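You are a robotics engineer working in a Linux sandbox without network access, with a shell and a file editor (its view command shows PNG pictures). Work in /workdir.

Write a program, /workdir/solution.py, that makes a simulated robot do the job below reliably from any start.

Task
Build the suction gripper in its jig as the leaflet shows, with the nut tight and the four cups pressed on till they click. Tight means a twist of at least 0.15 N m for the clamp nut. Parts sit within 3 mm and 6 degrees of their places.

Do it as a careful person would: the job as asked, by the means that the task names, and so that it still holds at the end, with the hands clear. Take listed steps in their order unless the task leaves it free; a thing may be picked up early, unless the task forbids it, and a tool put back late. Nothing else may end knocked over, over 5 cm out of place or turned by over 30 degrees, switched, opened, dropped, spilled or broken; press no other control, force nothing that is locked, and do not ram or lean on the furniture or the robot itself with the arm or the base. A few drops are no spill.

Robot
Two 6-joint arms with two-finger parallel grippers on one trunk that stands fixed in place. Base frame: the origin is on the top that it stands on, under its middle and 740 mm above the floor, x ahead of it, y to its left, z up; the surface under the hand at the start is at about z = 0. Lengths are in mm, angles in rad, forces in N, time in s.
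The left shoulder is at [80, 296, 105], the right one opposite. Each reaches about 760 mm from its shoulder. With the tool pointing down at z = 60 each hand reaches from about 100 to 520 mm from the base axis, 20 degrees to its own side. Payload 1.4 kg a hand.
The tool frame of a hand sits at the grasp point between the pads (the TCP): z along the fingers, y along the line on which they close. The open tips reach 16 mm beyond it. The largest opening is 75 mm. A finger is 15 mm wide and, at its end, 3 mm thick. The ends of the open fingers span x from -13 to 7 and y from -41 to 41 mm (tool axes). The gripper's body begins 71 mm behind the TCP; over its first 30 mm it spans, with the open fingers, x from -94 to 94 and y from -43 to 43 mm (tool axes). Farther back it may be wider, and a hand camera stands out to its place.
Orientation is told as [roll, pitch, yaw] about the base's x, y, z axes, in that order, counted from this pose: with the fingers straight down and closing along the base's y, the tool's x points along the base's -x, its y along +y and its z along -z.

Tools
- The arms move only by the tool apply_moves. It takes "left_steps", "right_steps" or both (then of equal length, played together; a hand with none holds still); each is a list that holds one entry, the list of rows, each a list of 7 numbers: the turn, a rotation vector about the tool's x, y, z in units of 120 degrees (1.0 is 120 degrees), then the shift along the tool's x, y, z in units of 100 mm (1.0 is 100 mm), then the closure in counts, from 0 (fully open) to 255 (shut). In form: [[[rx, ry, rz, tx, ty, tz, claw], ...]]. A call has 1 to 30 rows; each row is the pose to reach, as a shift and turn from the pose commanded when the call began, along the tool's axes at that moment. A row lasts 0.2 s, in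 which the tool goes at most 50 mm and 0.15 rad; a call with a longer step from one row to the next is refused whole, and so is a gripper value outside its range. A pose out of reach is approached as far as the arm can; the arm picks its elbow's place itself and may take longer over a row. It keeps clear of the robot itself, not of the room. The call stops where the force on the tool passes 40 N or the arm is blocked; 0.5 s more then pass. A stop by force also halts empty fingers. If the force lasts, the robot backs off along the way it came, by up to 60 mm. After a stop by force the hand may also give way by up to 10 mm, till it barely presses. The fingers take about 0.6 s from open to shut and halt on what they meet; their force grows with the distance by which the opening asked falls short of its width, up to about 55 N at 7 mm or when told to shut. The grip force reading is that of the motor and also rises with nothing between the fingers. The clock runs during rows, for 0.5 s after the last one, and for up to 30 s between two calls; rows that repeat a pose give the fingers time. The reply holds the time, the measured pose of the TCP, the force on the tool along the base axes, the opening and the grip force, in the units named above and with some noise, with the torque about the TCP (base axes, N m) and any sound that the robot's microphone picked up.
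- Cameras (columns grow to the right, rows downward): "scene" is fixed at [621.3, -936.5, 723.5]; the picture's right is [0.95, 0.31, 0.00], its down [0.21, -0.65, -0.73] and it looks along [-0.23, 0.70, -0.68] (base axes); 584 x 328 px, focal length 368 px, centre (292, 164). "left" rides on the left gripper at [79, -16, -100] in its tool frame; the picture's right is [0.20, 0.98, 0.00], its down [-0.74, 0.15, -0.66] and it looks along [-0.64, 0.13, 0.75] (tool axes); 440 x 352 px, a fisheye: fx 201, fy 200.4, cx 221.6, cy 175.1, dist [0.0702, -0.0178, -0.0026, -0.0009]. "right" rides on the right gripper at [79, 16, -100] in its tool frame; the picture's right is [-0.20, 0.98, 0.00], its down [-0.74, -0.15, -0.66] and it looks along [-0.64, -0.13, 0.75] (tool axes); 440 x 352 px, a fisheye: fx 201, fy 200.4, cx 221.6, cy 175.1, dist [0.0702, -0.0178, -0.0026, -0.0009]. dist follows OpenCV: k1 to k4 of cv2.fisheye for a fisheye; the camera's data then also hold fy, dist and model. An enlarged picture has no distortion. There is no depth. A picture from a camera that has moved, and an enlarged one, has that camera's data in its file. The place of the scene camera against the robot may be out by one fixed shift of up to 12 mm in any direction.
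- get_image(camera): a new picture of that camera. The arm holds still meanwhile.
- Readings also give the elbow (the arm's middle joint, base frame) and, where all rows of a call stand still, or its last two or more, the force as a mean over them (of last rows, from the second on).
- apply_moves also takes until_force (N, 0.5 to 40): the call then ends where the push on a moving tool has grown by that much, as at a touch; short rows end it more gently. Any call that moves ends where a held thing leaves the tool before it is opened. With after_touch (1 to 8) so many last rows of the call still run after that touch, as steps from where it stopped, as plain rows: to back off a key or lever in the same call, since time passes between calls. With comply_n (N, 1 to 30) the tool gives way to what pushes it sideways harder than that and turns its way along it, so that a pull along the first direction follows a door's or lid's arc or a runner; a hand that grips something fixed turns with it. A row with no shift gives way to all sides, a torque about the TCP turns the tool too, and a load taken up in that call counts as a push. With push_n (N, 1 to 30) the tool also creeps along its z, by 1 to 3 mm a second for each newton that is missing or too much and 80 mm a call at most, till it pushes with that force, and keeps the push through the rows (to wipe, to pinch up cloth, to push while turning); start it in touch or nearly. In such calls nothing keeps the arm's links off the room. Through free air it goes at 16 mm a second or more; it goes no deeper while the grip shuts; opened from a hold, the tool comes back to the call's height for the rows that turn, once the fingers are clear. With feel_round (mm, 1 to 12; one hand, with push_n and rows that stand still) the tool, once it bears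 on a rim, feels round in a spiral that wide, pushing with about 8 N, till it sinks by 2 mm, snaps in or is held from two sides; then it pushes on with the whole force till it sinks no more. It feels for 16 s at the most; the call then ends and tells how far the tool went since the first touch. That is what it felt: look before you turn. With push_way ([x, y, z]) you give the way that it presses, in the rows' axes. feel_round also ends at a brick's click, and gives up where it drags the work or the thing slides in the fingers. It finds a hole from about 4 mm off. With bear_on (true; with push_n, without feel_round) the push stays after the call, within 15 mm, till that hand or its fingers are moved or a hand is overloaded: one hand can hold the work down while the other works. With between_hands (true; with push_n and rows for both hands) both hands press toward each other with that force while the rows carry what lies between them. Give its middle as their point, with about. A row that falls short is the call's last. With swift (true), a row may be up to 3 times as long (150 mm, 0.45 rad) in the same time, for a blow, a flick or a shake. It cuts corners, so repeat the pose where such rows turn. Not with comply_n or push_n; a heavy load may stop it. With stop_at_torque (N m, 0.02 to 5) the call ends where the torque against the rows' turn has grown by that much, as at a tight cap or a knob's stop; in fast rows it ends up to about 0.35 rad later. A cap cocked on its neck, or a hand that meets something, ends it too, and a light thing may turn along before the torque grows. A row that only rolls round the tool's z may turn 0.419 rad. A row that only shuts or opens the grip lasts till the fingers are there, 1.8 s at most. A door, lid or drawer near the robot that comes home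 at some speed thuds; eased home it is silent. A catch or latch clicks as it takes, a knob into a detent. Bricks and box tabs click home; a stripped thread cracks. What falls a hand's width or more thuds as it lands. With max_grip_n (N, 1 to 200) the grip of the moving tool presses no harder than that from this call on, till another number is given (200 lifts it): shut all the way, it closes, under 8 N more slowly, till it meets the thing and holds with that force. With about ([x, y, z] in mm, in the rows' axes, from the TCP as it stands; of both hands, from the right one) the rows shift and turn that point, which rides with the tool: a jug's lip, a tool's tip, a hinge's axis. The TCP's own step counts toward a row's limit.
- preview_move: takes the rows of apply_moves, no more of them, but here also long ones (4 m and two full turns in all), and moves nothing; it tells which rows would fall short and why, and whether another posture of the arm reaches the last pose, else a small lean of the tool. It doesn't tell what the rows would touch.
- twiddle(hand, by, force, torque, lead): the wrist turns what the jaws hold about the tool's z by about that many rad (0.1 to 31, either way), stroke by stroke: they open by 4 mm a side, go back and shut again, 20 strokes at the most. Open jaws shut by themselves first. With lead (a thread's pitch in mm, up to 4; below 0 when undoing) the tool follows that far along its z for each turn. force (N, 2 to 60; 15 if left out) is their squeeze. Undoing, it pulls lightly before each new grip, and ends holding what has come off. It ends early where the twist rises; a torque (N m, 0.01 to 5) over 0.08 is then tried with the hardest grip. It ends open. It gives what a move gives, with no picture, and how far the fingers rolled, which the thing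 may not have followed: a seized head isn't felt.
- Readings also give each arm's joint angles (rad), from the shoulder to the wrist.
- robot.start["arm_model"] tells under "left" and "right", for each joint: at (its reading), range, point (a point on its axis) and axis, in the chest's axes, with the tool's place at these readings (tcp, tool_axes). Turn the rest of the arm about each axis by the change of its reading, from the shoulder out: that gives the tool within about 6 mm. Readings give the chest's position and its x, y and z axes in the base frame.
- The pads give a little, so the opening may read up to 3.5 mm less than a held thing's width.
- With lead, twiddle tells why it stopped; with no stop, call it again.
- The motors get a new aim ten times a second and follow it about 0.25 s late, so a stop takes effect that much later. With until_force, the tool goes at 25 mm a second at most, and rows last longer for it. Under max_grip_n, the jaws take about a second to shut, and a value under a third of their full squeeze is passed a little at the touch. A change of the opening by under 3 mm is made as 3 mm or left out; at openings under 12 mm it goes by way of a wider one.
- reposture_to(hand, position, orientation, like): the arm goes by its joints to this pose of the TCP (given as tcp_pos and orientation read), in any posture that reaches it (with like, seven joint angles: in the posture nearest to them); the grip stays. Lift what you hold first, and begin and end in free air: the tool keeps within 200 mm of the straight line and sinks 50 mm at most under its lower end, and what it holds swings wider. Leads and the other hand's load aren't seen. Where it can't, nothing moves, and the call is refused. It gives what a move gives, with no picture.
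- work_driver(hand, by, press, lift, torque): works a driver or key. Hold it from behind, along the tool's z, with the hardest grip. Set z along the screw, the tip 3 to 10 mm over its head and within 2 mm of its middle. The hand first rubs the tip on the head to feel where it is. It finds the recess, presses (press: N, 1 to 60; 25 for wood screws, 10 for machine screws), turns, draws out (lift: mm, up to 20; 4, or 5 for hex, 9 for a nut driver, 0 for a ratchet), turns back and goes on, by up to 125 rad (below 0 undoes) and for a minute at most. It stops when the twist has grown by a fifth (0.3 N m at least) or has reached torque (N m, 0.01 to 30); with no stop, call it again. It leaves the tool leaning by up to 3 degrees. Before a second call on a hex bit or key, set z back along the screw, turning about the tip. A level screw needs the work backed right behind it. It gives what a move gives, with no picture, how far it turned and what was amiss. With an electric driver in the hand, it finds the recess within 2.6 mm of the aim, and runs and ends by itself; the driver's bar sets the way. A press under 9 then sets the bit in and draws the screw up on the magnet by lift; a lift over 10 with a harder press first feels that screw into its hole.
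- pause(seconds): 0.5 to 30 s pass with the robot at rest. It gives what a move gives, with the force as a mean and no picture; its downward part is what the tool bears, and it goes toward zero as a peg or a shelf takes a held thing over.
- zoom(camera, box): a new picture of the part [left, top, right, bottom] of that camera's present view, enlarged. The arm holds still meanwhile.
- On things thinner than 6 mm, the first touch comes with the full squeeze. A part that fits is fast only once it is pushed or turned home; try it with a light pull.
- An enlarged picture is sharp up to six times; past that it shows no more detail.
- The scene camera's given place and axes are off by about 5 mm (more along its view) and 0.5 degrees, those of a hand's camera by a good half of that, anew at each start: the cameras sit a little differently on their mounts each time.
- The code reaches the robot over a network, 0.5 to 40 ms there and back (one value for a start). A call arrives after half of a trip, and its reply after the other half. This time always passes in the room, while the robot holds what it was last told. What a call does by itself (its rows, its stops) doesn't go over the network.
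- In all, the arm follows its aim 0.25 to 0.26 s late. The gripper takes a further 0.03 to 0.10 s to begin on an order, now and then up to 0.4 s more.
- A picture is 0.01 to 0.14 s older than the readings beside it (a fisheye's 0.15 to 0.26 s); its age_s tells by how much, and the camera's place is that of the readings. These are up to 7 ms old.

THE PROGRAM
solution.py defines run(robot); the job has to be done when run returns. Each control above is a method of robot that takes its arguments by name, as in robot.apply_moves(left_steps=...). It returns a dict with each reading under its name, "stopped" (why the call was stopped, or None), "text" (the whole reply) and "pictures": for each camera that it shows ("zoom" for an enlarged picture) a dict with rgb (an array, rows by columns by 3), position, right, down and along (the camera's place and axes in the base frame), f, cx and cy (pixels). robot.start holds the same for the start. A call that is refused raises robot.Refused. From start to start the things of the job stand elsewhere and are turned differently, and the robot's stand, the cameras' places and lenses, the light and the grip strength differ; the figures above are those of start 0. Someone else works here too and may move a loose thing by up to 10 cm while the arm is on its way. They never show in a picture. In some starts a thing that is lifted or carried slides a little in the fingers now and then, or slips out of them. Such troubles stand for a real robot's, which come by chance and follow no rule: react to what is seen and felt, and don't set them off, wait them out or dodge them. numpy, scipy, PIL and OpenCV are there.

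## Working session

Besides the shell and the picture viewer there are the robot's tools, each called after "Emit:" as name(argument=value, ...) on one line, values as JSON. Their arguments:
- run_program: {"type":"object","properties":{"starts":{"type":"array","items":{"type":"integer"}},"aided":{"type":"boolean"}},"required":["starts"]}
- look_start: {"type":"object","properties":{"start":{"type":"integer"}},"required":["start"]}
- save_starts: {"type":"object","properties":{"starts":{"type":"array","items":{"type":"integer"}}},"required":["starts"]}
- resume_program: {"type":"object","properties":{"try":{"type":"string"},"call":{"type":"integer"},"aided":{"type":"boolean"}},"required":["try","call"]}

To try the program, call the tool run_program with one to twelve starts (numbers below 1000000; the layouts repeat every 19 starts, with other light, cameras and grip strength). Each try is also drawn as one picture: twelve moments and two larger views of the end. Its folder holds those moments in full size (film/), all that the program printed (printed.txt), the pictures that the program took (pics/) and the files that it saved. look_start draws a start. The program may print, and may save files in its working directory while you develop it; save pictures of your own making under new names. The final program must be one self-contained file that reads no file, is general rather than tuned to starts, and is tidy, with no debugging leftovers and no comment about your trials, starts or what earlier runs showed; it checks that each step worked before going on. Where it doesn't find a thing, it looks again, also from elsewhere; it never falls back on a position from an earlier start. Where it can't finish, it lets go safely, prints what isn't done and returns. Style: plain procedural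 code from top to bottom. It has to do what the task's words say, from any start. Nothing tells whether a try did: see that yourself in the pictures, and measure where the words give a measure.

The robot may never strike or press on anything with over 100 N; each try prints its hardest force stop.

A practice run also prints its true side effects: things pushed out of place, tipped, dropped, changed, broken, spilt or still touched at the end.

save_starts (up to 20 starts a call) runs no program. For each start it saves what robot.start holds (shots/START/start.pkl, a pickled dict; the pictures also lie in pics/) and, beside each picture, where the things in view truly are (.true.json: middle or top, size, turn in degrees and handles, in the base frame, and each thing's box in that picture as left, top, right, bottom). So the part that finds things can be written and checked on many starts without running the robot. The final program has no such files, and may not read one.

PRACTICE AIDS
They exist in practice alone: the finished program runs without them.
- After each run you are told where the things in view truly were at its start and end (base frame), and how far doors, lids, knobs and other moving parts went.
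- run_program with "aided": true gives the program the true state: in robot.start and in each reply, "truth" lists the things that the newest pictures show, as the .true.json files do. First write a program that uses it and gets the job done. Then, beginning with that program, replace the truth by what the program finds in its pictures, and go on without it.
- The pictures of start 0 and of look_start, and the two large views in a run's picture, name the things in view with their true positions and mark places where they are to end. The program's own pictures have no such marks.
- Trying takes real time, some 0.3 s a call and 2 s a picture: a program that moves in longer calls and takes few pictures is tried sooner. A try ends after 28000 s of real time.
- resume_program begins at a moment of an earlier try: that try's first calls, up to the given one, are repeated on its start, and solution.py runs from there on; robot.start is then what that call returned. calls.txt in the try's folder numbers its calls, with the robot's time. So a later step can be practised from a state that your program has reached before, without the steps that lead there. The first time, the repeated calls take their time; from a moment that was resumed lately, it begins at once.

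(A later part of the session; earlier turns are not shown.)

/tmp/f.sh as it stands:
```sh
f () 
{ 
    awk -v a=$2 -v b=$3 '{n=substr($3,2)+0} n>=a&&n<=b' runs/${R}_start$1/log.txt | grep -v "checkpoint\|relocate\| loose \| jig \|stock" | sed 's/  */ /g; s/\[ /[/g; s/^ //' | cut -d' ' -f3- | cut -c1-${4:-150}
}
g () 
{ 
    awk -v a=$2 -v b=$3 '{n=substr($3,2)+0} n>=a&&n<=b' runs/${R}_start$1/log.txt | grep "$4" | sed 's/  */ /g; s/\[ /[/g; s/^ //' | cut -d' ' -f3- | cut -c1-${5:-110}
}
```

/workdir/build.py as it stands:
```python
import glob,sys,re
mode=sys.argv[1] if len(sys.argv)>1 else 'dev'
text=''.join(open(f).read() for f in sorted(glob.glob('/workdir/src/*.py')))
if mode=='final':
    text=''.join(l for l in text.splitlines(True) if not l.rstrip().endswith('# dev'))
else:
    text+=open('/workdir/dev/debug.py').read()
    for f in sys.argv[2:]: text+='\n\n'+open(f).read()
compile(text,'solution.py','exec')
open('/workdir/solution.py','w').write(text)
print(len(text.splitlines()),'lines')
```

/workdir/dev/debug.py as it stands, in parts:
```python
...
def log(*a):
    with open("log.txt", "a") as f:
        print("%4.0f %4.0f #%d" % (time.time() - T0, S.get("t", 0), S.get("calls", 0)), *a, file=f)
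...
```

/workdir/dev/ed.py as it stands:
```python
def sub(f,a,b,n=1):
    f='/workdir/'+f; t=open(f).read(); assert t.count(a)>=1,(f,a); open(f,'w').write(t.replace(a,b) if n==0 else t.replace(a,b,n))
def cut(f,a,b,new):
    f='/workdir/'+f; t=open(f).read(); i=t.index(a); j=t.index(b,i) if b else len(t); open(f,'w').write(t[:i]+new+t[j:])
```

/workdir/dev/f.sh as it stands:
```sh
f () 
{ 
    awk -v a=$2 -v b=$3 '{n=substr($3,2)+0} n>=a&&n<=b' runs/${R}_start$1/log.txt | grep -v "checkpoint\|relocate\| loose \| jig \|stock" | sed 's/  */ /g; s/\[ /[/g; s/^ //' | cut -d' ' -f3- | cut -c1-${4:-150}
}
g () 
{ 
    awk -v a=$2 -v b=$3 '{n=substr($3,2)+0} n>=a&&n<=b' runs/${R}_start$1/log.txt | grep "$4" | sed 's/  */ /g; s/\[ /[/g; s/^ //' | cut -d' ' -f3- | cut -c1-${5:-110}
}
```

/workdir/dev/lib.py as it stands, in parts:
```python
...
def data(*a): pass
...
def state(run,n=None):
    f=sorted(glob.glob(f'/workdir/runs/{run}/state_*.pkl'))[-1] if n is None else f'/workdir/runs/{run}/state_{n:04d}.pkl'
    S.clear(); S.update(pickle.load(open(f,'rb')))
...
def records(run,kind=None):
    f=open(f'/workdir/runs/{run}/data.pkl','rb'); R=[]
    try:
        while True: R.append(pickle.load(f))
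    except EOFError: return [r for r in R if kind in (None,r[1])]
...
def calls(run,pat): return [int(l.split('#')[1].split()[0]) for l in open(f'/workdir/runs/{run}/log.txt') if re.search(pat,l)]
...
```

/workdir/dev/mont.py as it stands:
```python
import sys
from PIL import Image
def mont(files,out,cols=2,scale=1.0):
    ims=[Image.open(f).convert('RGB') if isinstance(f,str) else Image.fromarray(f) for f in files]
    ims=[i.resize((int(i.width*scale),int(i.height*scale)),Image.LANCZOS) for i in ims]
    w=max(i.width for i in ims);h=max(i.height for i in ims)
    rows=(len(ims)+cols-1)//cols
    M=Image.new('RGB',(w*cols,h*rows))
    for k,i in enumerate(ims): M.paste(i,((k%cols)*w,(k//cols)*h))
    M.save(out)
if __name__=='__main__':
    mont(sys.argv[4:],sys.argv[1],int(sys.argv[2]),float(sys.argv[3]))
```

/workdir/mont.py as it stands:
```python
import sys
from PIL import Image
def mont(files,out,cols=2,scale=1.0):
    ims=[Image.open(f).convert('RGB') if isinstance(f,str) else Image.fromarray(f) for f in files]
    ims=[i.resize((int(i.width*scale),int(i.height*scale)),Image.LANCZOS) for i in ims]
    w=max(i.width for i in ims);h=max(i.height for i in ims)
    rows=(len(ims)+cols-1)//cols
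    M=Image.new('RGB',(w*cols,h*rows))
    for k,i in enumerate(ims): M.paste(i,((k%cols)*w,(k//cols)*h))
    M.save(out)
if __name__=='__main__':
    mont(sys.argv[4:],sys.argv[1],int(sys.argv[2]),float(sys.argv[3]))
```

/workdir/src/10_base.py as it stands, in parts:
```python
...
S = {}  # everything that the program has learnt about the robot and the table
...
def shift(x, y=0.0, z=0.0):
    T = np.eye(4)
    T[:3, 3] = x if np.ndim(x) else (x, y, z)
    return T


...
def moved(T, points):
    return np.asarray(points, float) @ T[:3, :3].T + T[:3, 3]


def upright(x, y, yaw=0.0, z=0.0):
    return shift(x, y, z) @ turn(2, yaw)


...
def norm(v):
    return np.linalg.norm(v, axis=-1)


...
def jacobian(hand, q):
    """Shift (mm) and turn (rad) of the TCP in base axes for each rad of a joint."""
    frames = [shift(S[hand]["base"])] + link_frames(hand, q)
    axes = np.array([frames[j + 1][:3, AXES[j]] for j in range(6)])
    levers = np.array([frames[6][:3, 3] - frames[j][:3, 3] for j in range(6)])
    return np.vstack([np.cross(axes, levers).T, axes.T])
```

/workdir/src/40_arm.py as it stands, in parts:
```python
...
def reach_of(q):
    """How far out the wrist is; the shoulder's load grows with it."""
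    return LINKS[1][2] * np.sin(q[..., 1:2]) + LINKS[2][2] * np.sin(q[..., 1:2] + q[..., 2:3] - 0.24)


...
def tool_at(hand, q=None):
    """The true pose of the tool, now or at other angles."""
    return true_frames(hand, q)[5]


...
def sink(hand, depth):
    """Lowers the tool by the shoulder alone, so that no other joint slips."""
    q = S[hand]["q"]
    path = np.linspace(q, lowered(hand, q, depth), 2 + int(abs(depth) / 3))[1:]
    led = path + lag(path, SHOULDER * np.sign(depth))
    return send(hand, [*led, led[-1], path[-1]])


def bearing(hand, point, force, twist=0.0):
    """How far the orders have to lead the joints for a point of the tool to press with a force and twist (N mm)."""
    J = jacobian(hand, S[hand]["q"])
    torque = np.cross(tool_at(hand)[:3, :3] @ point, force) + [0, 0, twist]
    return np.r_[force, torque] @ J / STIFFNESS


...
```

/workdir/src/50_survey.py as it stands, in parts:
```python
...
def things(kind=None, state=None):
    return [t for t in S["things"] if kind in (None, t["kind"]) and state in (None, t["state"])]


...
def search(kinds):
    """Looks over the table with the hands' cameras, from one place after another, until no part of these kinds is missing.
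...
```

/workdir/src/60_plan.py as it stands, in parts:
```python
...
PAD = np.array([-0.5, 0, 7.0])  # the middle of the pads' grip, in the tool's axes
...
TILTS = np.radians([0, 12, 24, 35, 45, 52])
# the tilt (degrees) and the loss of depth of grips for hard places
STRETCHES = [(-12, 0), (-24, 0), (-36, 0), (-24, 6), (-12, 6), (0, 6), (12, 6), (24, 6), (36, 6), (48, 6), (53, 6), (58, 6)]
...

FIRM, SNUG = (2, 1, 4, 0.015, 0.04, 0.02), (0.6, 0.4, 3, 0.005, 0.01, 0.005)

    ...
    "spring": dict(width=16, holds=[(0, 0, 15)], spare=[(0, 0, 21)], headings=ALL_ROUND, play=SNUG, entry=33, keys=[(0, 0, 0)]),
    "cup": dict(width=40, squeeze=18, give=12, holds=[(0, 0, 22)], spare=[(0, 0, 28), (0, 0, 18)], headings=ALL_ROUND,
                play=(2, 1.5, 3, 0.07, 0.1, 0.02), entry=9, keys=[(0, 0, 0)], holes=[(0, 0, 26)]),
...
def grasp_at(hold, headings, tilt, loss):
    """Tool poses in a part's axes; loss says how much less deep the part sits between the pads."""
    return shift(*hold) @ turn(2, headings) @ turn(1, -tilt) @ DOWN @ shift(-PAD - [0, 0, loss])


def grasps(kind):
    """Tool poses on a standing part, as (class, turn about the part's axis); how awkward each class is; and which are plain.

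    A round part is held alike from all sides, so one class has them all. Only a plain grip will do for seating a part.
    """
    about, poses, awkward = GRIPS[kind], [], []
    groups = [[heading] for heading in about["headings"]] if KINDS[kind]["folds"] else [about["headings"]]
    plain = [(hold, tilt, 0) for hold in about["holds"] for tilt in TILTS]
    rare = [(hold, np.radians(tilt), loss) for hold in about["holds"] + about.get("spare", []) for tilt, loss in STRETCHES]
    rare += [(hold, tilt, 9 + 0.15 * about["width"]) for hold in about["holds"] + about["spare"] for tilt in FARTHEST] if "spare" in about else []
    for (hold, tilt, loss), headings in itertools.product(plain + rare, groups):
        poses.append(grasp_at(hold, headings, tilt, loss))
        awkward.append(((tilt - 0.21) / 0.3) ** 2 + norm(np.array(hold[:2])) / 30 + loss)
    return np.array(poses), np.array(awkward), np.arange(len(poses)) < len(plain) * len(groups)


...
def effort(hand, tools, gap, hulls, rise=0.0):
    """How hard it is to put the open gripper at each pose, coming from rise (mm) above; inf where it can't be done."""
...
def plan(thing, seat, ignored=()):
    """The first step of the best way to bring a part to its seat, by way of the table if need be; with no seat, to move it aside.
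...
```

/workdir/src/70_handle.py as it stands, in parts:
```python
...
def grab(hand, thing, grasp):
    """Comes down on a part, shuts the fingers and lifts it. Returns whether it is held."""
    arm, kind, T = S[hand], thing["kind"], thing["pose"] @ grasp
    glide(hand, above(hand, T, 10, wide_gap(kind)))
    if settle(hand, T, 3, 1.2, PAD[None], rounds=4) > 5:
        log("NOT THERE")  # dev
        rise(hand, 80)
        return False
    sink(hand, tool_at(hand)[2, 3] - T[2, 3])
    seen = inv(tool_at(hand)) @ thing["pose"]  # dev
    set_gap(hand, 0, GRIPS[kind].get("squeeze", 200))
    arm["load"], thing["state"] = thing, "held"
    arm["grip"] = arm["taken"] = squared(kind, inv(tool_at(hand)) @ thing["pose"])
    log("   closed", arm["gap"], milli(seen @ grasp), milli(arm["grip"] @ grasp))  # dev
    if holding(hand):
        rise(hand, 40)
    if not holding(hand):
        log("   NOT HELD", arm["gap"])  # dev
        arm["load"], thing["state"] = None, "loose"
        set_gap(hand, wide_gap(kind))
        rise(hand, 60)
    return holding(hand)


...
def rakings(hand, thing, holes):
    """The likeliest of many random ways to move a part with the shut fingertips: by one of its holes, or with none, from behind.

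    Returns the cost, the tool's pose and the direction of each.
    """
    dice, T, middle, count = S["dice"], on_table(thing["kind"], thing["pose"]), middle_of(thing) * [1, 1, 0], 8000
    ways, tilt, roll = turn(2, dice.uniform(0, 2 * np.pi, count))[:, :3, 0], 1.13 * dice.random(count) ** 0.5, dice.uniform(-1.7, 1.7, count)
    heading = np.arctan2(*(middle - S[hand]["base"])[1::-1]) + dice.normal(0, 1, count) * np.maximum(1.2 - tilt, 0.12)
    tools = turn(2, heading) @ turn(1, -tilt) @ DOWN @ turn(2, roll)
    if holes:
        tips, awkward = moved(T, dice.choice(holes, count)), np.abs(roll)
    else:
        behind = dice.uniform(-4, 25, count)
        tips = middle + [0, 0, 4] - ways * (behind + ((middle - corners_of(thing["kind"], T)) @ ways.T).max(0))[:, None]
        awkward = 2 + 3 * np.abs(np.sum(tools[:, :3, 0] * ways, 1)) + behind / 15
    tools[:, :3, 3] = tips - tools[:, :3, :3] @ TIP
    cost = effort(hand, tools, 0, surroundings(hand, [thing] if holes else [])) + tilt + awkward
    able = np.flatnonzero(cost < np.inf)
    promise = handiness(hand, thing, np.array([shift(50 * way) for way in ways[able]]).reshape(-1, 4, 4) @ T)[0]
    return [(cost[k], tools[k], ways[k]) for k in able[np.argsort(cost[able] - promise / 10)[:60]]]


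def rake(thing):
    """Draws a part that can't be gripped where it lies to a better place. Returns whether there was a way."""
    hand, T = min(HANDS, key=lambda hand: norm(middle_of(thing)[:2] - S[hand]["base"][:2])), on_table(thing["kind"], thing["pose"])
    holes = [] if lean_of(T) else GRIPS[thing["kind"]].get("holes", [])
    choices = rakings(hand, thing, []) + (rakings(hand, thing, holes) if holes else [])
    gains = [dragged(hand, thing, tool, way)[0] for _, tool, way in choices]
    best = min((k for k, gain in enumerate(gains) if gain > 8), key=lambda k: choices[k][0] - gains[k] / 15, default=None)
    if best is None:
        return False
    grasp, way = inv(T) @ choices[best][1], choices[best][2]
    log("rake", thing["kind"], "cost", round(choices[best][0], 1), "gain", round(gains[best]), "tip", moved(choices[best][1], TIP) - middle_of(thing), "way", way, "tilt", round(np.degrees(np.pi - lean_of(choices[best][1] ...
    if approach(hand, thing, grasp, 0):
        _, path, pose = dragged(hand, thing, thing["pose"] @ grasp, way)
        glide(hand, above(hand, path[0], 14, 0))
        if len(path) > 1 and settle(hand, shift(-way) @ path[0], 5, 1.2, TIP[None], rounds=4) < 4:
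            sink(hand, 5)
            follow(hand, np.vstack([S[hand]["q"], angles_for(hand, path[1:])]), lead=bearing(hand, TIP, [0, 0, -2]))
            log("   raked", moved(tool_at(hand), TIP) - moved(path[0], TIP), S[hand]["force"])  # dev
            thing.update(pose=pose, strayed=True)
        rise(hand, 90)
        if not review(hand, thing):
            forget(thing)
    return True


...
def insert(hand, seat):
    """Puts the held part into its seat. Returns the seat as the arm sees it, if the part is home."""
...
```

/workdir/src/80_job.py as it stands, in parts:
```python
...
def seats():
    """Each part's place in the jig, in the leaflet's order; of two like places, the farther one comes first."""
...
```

```bash
cd /workdir && source dev/f.sh; R=044; grep -n "plan cup" runs/044_start215/log.txt | head -1; f 215 66 160 175 | grep -v "sight\|lens\|search\|add \|close-up\|rests" | head -70
```

```text
84: 111  117 #69 plan cup [ 767.34 -364.67] right cost 11.1 tilt 57 to [ 496.2  -481.95]
#69 plan cup [767.34 -364.67] right cost 11.1 tilt 57 to [496.2 -481.95]
#72 measure cup 0.78 [-0.43 0.02 0.14] z 1.85 0
#75 measure cup 0.77 [-0.14 0.02 0.08] z -0.73 0
#75 second [1.12 -0.16 -0.78 0. ]
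#78 settle [1.7, 0.5] [1.51 3.93 -2.12 -4.84 5.85 3.07]
#83 closed 0.2 [4.22 0.94 1.91 2.14 9.39 5.11] [4.41 0.05 2.12 2.25 10.14 1.44]
#83 NOT HELD 0.2
#85 plan cup [768.83 -366.12] right cost 11.3 tilt 57 to [472.92 -460.95]
#88 lost cup [array([16.83, 16.72])]
#89 measure cup 0.86 [-0.01 0.12 0.07] z 8.94 65
#89 plan cup [785.54 -349.36] no grip
#89 rake ejector cost 0.3 gain 69 tip [0. 0. 5.] way [-1. 0.07 0. ] tilt 10
#92 measure ejector 0.91 [-0. -0.03 -0.08] z -1.44 0
#95 measure ejector 0.85 [0.02 -0.03 -0.08] z -1.0 0
#95 second [1.24 1.06 0.31 0. ]
#97 settle [0.5] [1.47 -0.2 1.68 -7.51 3.87 2.22]
#99 raked [-51.99 3.52 -0.07] [1.9 -1. 2.4]
#101 lost ejector []
#101 FORGET ejector [386.37 -359.43 -0.77]
#109 rake cup cost 9.4 gain 8 tip [8.46 -33.66 -13.54] way [-0.24 0.97 0. ] tilt 64
#110 HEARD heard: thud
#112 measure cup 0.82 [-0.15 0.1 0.2 ] z 9.39 65
#115 measure cup 0.76 [-0.18 0.24 0.22] z 10.91 68
#115 second [-1.13 0.29 1.52 0. ]
#118 settle [0.7] [2.68 6.08 -7.49 -0.24 6.16 1.6 ]
#120 HEARD stops so far: 1, the hardest at 40 N stopped in row 3 (right hand): the force on the tool passed its limit at 40 N (the readings are from after the stop); the comma
#121 raked [-0.45 -1.86 4.48] [-13.2 1.6 0.4]
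#125 measure cup 0.82 [-0.47 0.35 0.47] z 10.61 65
#125 rake nut cost 0.3 gain 78 tip [0. 0. 4.] way [0.66 -0.75 0. ] tilt 5
#127 leaflet 1.0 50 [-0.72 -1.18 -0. 0. -0.21 0.64]
#128 measure nut 0.92 [-0.03 0.04 -0.07] z -0.21 0
#132 measure nut 0.92 [0. 0.01 -0.01] z -0.12 0
#132 second [0.71 0.5 0.09 0. ]
#134 settle [0.9] [6.07 -3.84 9.12 -14.77 9.09 4.08]
#136 raked [72.76 -81.67 -3.07] [-1.2 1. -0.4]
#138 leaflet 1.0 56 [0. -4.38 -0.09 0.15 -0.44 1.28]
#139 lost nut [array([-69.83, 77.19])]
#140 measure nut 0.86 [0.06 -0.1 0.06] z -0.23 0
#140 rake spring cost 3.5 gain 54 tip [-0.33 21.9 -8. ] way [0.02 -1. 0. ] tilt 13
#145 measure spring 0.8 [0.31 -0.53 -0.16] z -0.16 0
#148 measure spring 0.8 [0.53 -0.02 -0.48] z -0.48 0
#148 second [0.72 0.43 -0.32 0. ]
#152 settle [4.7, 1.4, 0.1] [-9.69 0.88 4.99 -6.2 8.51 -10.56]
#154 RESYNC None [32. -20.34 -3.15 134.65 -103.02 46.22]
#156 raked [-1.31 -8.09 -1.75] [-0.3 1.2 0.4]
#159 lost spring [array([-2.43, 56.47])]
#160 measure spring 0.73 [0.33 -0.17 -0.19] z -0.19 0
#160 plan cup [786.89 -348.45] no grip
#160 plan stem [469.55 1.57] right cost 0.7 tilt 24 to None
```

```bash
cd /workdir && cat > /tmp/c1.py <<'EOF'
import glob,re,numpy as np
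R=[]
for f in sorted(glob.glob('/workdir/runs/04[0-4]*/log.txt')):
    p=None
    for l in open(f):
        m=re.search(r'plan (\w+(?: arm)?) \[(.*?)\] (\w+) cost \S+ tilt (\d+)',l)
        if m: xy=np.array(m[2].split(),float); p=(m[1],np.hypot(xy[0]-60,xy[1]-(300 if m[3]=='left' else -300)),int(m[4]))
        m=re.search(r'closed (\S+) \[(.*?)\]',l)
        if m and p:
            v=np.array(m[2].split(),float); t=np.radians(p[2]); R.append((p[1],v[0]*np.sin(t)+v[2]*np.cos(t),-v[0]*np.cos(t)+v[2]*np.sin(t),v[1],p[0],f[14:27],p[2],m[1]))
a=np.array([r[:4] for r in R])
for lo,hi in ((0,250),(250,350),(350,450),(450,550),(550,620),(620,680),(680,800)):
    b=a[(a[:,0]>=lo)&(a[:,0]<hi)]; print(lo,hi,len(b),'high mean %.1f sd %.1f max %.1f min %.1f'%(b[:,1].mean(),b[:,1].std(),b[:,1].max(),b[:,1].min()),'short %.1f sd %.1f'%(b[:,2].mean(),b[:,2].std()))
for r in R:
    if r[0]>660: print(np.round(r[:4],1),r[4:])
EOF
python3 /tmp/c1.py; ls runs/044_start215/v00[78]*; python3 dev/mont.py /tmp/m.png 3 0.8 runs/044_start215/v0072* runs/044_start215/v0075* runs/044_start215/v0089*
```

```text
0 250 56 high mean 0.6 sd 0.9 max 3.2 min -1.1 short -0.1 sd 0.8
250 350 69 high mean 0.7 sd 1.0 max 3.2 min -2.8 short -0.2 sd 0.7
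350 450 148 high mean 1.0 sd 1.5 max 8.4 min -2.5 short -0.2 sd 0.7
450 550 122 high mean 0.9 sd 1.8 max 8.6 min -3.8 short -0.1 sd 0.7
550 620 40 high mean 1.0 sd 2.6 max 8.9 min -4.2 short 0.1 sd 1.1
620 680 12 high mean 1.9 sd 2.0 max 5.4 min -1.3 short -0.2 sd 1.0
680 800 6 high mean -1.5 sd 4.4 max 4.6 min -8.8 short 1.1 sd 1.7
[ 7.089e+02 -5.200e+00  1.400e+00  1.000e-01] ('cup', '040_start196/', 58, '29.6')
[665.5   4.1  -0.7  -1. ] ('short arm', '040_start202/', 48, '23.3')
[ 6.61e+02  3.10e+00 -1.30e+00  5.00e-01] ('cup', '040_start207/', 45, '28.4')
[701.   -1.6   1.1   0. ] ('cup', '040_start207/', 52, '28.7')
[6.658e+02 2.200e+00 5.000e-01 7.000e-01] ('short arm', '041_start202/', 48, '23.2')
[ 6.83e+02  8.00e-01 -1.00e-01  7.00e-01] ('cup', '041_start202/', 58, '29.2')
[669.3   2.5   0.8  -1.2] ('cup', '043_start217/', 52, '28.4')
[691.8  -8.8   4.5  -0.8] ('cup', '043_start218/', 45, '28.0')
[670.6   4.   -2.6   1.8] ('short arm', '043_start221/', 48, '23.1')
[6.825e+02 1.500e+00 2.000e-01 2.000e-01] ('cup', '043_start221/', 58, '28.7')
[ 7.103e+02  4.600e+00 -7.000e-01  9.000e-01] ('cup', '044_start215/', 57, '0.2')
runs/044_start215/v0072_cup.jpg
runs/044_start215/v0072_measure_cup.jpg
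runs/044_start215/v0075_cup.jpg
runs/044_start215/v0075_measure_cup.jpg
runs/044_start215/v0087_cup.jpg
runs/044_start215/v0088_close-up_cup.jpg
runs/044_start215/v0089_cup.jpg
runs/044_start215/v0089_measure_cup.jpg
```

View /tmp/m.png

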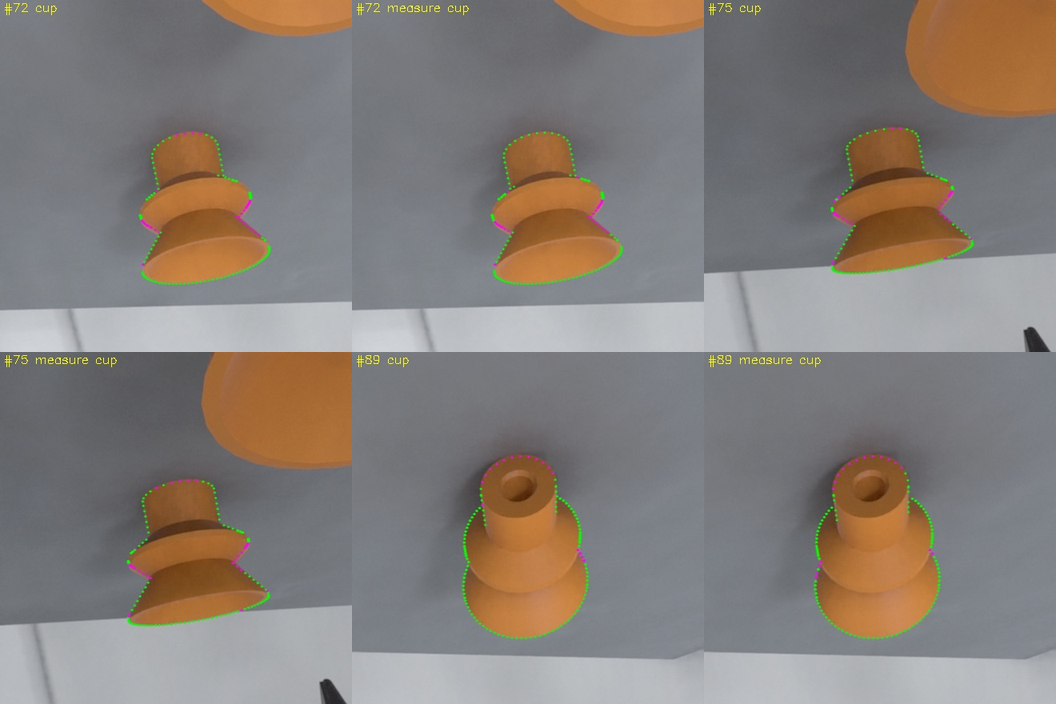

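```bash
cd /workdir && cat > /tmp/c2.py <<'EOF'
exec(open('/workdir/dev/lib.py').read())
rows=[]
for f in sorted(glob.glob('/workdir/runs/04[0-4]*/log.txt')):
    run=f.split('/')[3]
    if not os.path.exists(f'/workdir/runs/{run}/data.pkl'): continue
    R={r[0]:r for r in records(run,'send')}; last=None
    for l in open(f):
        if ' settle ' in l: last=int(l.split('#')[1].split()[0])
        if ' closed ' in l and last in R and last+1 in R and last+2 in R:
            a,b,c=R[last],R[last+1],R[last+2]; hand=a[2]; J=jacobian(hand,a[4])[2]
            want=J@(b[3][-1]-a[4]); got=J@(b[4]-a[4]); after=J@(c[4]-b[4]); hover=J@(a[4]-a[3][-1])
            rows.append((reach_of(a[4])[0],-want,-got,-after,hover,len(b[3]),run[-7:],last))
a=np.array([r[:6] for r in rows])
for lo,hi in ((0,200),(200,300),(300,400),(400,460),(460,520)):
    b=a[(a[:,0]>=lo)&(a[:,0]<hi)]; print(lo,hi,len(b),'want %.1f sd %.1f | got-want %.1f sd %.1f | creep %.2f sd %.2f'%(b[:,1].mean(),b[:,1].std(),(b[:,2]-b[:,1]).mean(),(b[:,2]-b[:,1]).std(),b[:,3].mean(),b[:,3].std()))
for r in rows:
    if abs(r[2]-r[1])>4: print(np.round(r[:6],1),r[6:])
EOF
python3 /tmp/c2.py
```

```text
0 200 43 want 2.3 sd 1.6 | got-want -0.3 sd 0.8 | creep -7.95 sd 15.36
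200 300 70 want 2.6 sd 2.0 | got-want -0.5 sd 0.7 | creep -11.26 sd 17.08
300 400 126 want 2.4 sd 1.9 | got-want -0.9 sd 1.3 | creep -9.65 sd 16.05
400 460 168 want 2.1 sd 2.0 | got-want -0.9 sd 1.5 | creep -9.02 sd 15.94
460 520 43 want 1.8 sd 2.6 | got-want -0.8 sd 2.7 | creep -8.82 sd 15.89
[474.3   5.9   0.5  -0.3   2.    4. ] ('tart202', 396)
[382.7   4.4   0.1  -0.2   3.3   4. ] ('tart210', 290)
[348.    4.4  -0.1  -0.2   2.7   4. ] ('tart216', 502)
[427.3   5.1   1.   -0.4   3.2   4. ] ('tart218', 620)
[484.8  -1.1   8.    0.8  -1.9   3. ] ('tart218', 654)
[434.8   7.    2.2  -0.4   2.2   5. ] ('tart221', 222)
[485.8  -2.2  -6.4  -0.3  -4.3   3. ] ('tart221', 309)
[403.8   4.5   0.4  -0.2   1.6   4. ] ('tart221', 665)
[413.8   4.6   0.5  -0.2   3.1   4. ] ('tart225', 183)
[464.6   3.5  -5.6  -0.7   0.1   4. ] ('tart225', 586)
[414.6   4.7   0.6  -0.3   1.9   4. ] ('tart225', 648)
[483.6   4.9   0.3  -0.2   1.7   4. ] ('tart215', 78)
```

```bash
cd /workdir && cat > /tmp/c3.py <<'EOF'
exec(open('/workdir/dev/lib.py').read())
state('044_start215',calls('044_start215','checkpoint')[0]); hand='right'; base=S[hand]['base']
S['things']=[t for t in S['things'] if t['state']=='fixed']
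print(S[hand]['errors'][:10])
pad=np.array([(x,0,z) for z in np.arange(0,16.1,.25) for x in np.linspace(np.interp(z,[-12,13.5,16],[-28,-7,1]),np.interp(z,[13.5,16],[7,5.5]),40)])
for hold in (18,22,25,28):
  for loss in (6,10,13,15):
    best=None
    for tilt in np.arange(48,66,1.):
        g=grasp_at((0,0,hold),-0.09,np.radians(tilt),loss); rs=np.arange(660,760,2.)
        T=np.array([shift(base[0]+r*np.cos(-.09),base[1]+r*np.sin(-.09)) for r in rs])@g
        ok=effort(hand,T,57,[])<np.inf
        if ok.any(): best=(tilt,rs[ok].max())
    g=grasp_at((0,0,hold),0,np.radians(best[0]),loss); P=moved(g,pad)
    ch=[(lambda m: round(float(P[m,0].max()),1) if m.any() else None)(np.abs(P[:,2]+dz-30.3)<.3) for dz in (-4,-2,0,2,4)]
    print(hold,loss,best,ch)
EOF
python3 /tmp/c3.py
```

```text
[-0.01 -0.   -0.    0.04  0.    0.04  0.1   8.84 19.29 -6.17]
18 6 (np.float64(53.0), np.float64(702.0)) [1.6, 2.1, 2.6, 3.0, 3.6]
18 10 (np.float64(54.0), np.float64(710.0)) [-1.3, -0.8, -0.2, 0.3, 0.7]
18 13 (np.float64(54.0), np.float64(712.0)) [-3.3, -2.7, -2.3, -1.7, -1.7]
18 15 (np.float64(55.0), np.float64(716.0)) [-4.9, -4.4, -3.8, -3.2, -3.9]
22 6 (np.float64(54.0), np.float64(706.0)) [2.4, 2.8, 3.4, 3.9, 4.0]
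22 10 (np.float64(55.0), np.float64(712.0)) [-0.4, 0.1, 0.6, 0.6, -0.2]
22 13 (np.float64(56.0), np.float64(718.0)) [-2.7, -2.1, -2.0, -2.6, -3.2]
22 15 (np.float64(56.0), np.float64(720.0)) [-4.0, -3.4, -3.9, -4.6, -5.1]
25 6 (np.float64(56.0), np.float64(712.0)) [2.9, 3.4, 4.0, 3.6, 2.8]
25 10 (np.float64(56.0), np.float64(716.0)) [0.2, 0.7, 0.1, -0.5, -1.1]
25 13 (np.float64(57.0), np.float64(722.0)) [-2.0, -2.4, -3.0, -3.5, -4.1]
25 15 (np.float64(57.0), np.float64(724.0)) [-3.8, -4.4, -4.9, -5.5, -6.2]
28 6 (np.float64(57.0), np.float64(716.0)) [3.7, 3.7, 3.1, 2.6, 2.1]
28 10 (np.float64(57.0), np.float64(718.0)) [0.4, -0.3, -0.8, -1.4, -2.2]
28 13 (np.float64(58.0), np.float64(724.0)) [-2.7, -3.3, -3.8, -4.4, -5.6]
28 15 (np.float64(58.0), np.float64(726.0)) [-4.8, -5.2, -5.7, -6.7, -8.0]
```

```bash
cd /workdir && cat > /tmp/e1.py <<'EOF'
import sys; sys.path.insert(0,'/workdir/dev')
from ed import *
cut('src/60_plan.py','# the tilt (degrees) and the loss','FIRM, SNUG','''# the tilt (degrees) and the loss of depth of grips for hard places, and of those on round parts at the end of the arm's reach
STRETCHES = [(-12, 0), (-24, 0), (-36, 0), (-24, 6), (-12, 6), (0, 6), (12, 6), (24, 6), (36, 6), (48, 6), (53, 6)]
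FARTHEST = list(itertools.product((55, 56, 57, 58, 59, 60, 62, 65), (6, 9)))

''')
cut('src/60_plan.py','    rare = [(hold, np.radians(tilt), loss)','    for (hold, tilt, loss), headings','''    rare = [(hold, np.radians(tilt), loss) for hold in about["holds"] + about.get("spare", [])
            for tilt, loss in STRETCHES + FARTHEST * ("spare" in about)]
''')
sub('src/60_plan.py','''norm(np.array(hold[:2])) / 30 + loss)''','''norm(np.array(hold[:2])) / 30 + loss + abs(hold[2] - about["holds"][0][2]) / 8)''')
sub('src/60_plan.py','spare=[(0, 0, 28), (0, 0, 18)]','spare=[(0, 0, 18), (0, 0, 28), (0, 0, 31)]')
sub('src/40_arm.py','''def bearing(''','''def sink_to(hand, height):
    """Brings the tool down to a height, making up for what friction holds back."""
    extra = 0.0
    for attempt in range(3):
        depth = tool_at(hand)[2, 3] - height
        if depth > 1.2 or (depth < -1.5 and not attempt):
            sink(hand, depth + extra)
            extra += max(tool_at(hand)[2, 3] - height, 0)


def bearing(''')
sub('src/70_handle.py','    sink(hand, tool_at(hand)[2, 3] - T[2, 3])\n','    sink_to(hand, T[2, 3])\n')
sub('src/70_handle.py','            sink(hand, 5)\n','            sink_to(hand, path[0, 2, 3])\n')
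sub('src/70_handle.py','''count)), np.abs(roll)
''','''count)), np.abs(roll) + 4 * (tilt < 0.6)  # upright tips may wedge in a hole
''')
sub('src/70_handle.py','if gain > 8)','if gain > 12)')
EOF
python3 /tmp/e1.py; grep -n "spare" src/60_plan.py | cut -c1-170; python3 - <<'EOF'
exec(open('/workdir/dev/lib.py').read())
for run,pat in (('044_start215','checkpoint rake ejector'),('043_start215','checkpoint end'),('040_start196','checkpoint before 16')):
    state(run,calls(run,pat)[0]); th=max(things('cup','loose'),key=lambda t:t['pose'][0,3])
    if '044' in run: th['pose']=upright(768.8,-366.1)
    th['failures']=[]; t=time.time(); s=plan(th,seats()[-1][1]); print(s and moved(s[1],PAD+[0,0,6]),time.time()-t)
EOF
```

```text
15:# width: between the pads; holds: the points to grip; spare: points to grip where those can't be reached;
20:    "hub": dict(width=14, holds=[(0, 0, 42)], spare=[(0, 0, 52)], headings=ALL_ROUND, play=(2, 1, 4, 0.015, 0.04, 0.07),
22:    "stem": dict(width=10, holds=[(0, 0, 42)], spare=[(0, 0, 55)], headings=ALL_ROUND, play=FIRM, entry=12.5, keys=[(0, 0, 0)]),
29:    "nut": dict(width=30, holds=[(0, 0, 14)], spare=[(0, 0, 9)], headings=ALL_ROUND, play=SNUG, entry=9, keys=[(0, 0, 0)],
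31:    "spring": dict(width=16, holds=[(0, 0, 15)], spare=[(0, 0, 21)], headings=ALL_ROUND, play=SNUG, entry=33, keys=[(0, 0, 0)]),
32:    "cup": dict(width=40, squeeze=18, give=12, holds=[(0, 0, 22)], spare=[(0, 0, 18), (0, 0, 28), (0, 0, 31)], headings=ALL_ROUND,
58:    rare = [(hold, np.radians(tilt), loss) for hold in about["holds"] + about.get("spare", [])
59:            for tilt, loss in STRETCHES + FARTHEST * ("spare" in about)]
74:    choices = list(itertools.product(about["holds"] + about["spare"], np.radians(np.arange(-178, 180, 4)), (0, 3, 6)))
plan cup [ 768.8 -366.1] right cost 9.4 tilt 58 to [ 462.67 -542.11]
[ 0.  0. 31.] 4.686738014221191
plan cup [ 773.62 -363.06] right cost 9.3 tilt 58 to [298.35 113.55]
[ 0.  0. 31.] 3.4465889930725098Traceback (most recent call last):
  File "<stdin>", line 3, in <module>
ValueError: max() iterable argument is empty
```

```bash
cd /workdir && ls && wc -l src/* && python3 build.py dev && wc -l solution.py && python3 -c "import ast;ast.parse(open('solution.py').read())"
```

```text
build.py
dev
mont.py
pics
runs
shots
solution.py
src
start0
   134 src/10_base.py
    72 src/20_shapes.py
   138 src/25_kinds.py
   174 src/30_vision.py
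   189 src/35_find.py
   390 src/40_arm.py
   429 src/50_survey.py
   182 src/60_plan.py
   419 src/70_handle.py
    65 src/75_fasten.py
   118 src/80_job.py
  2310 total
2352 lines
2352 solution.py
```

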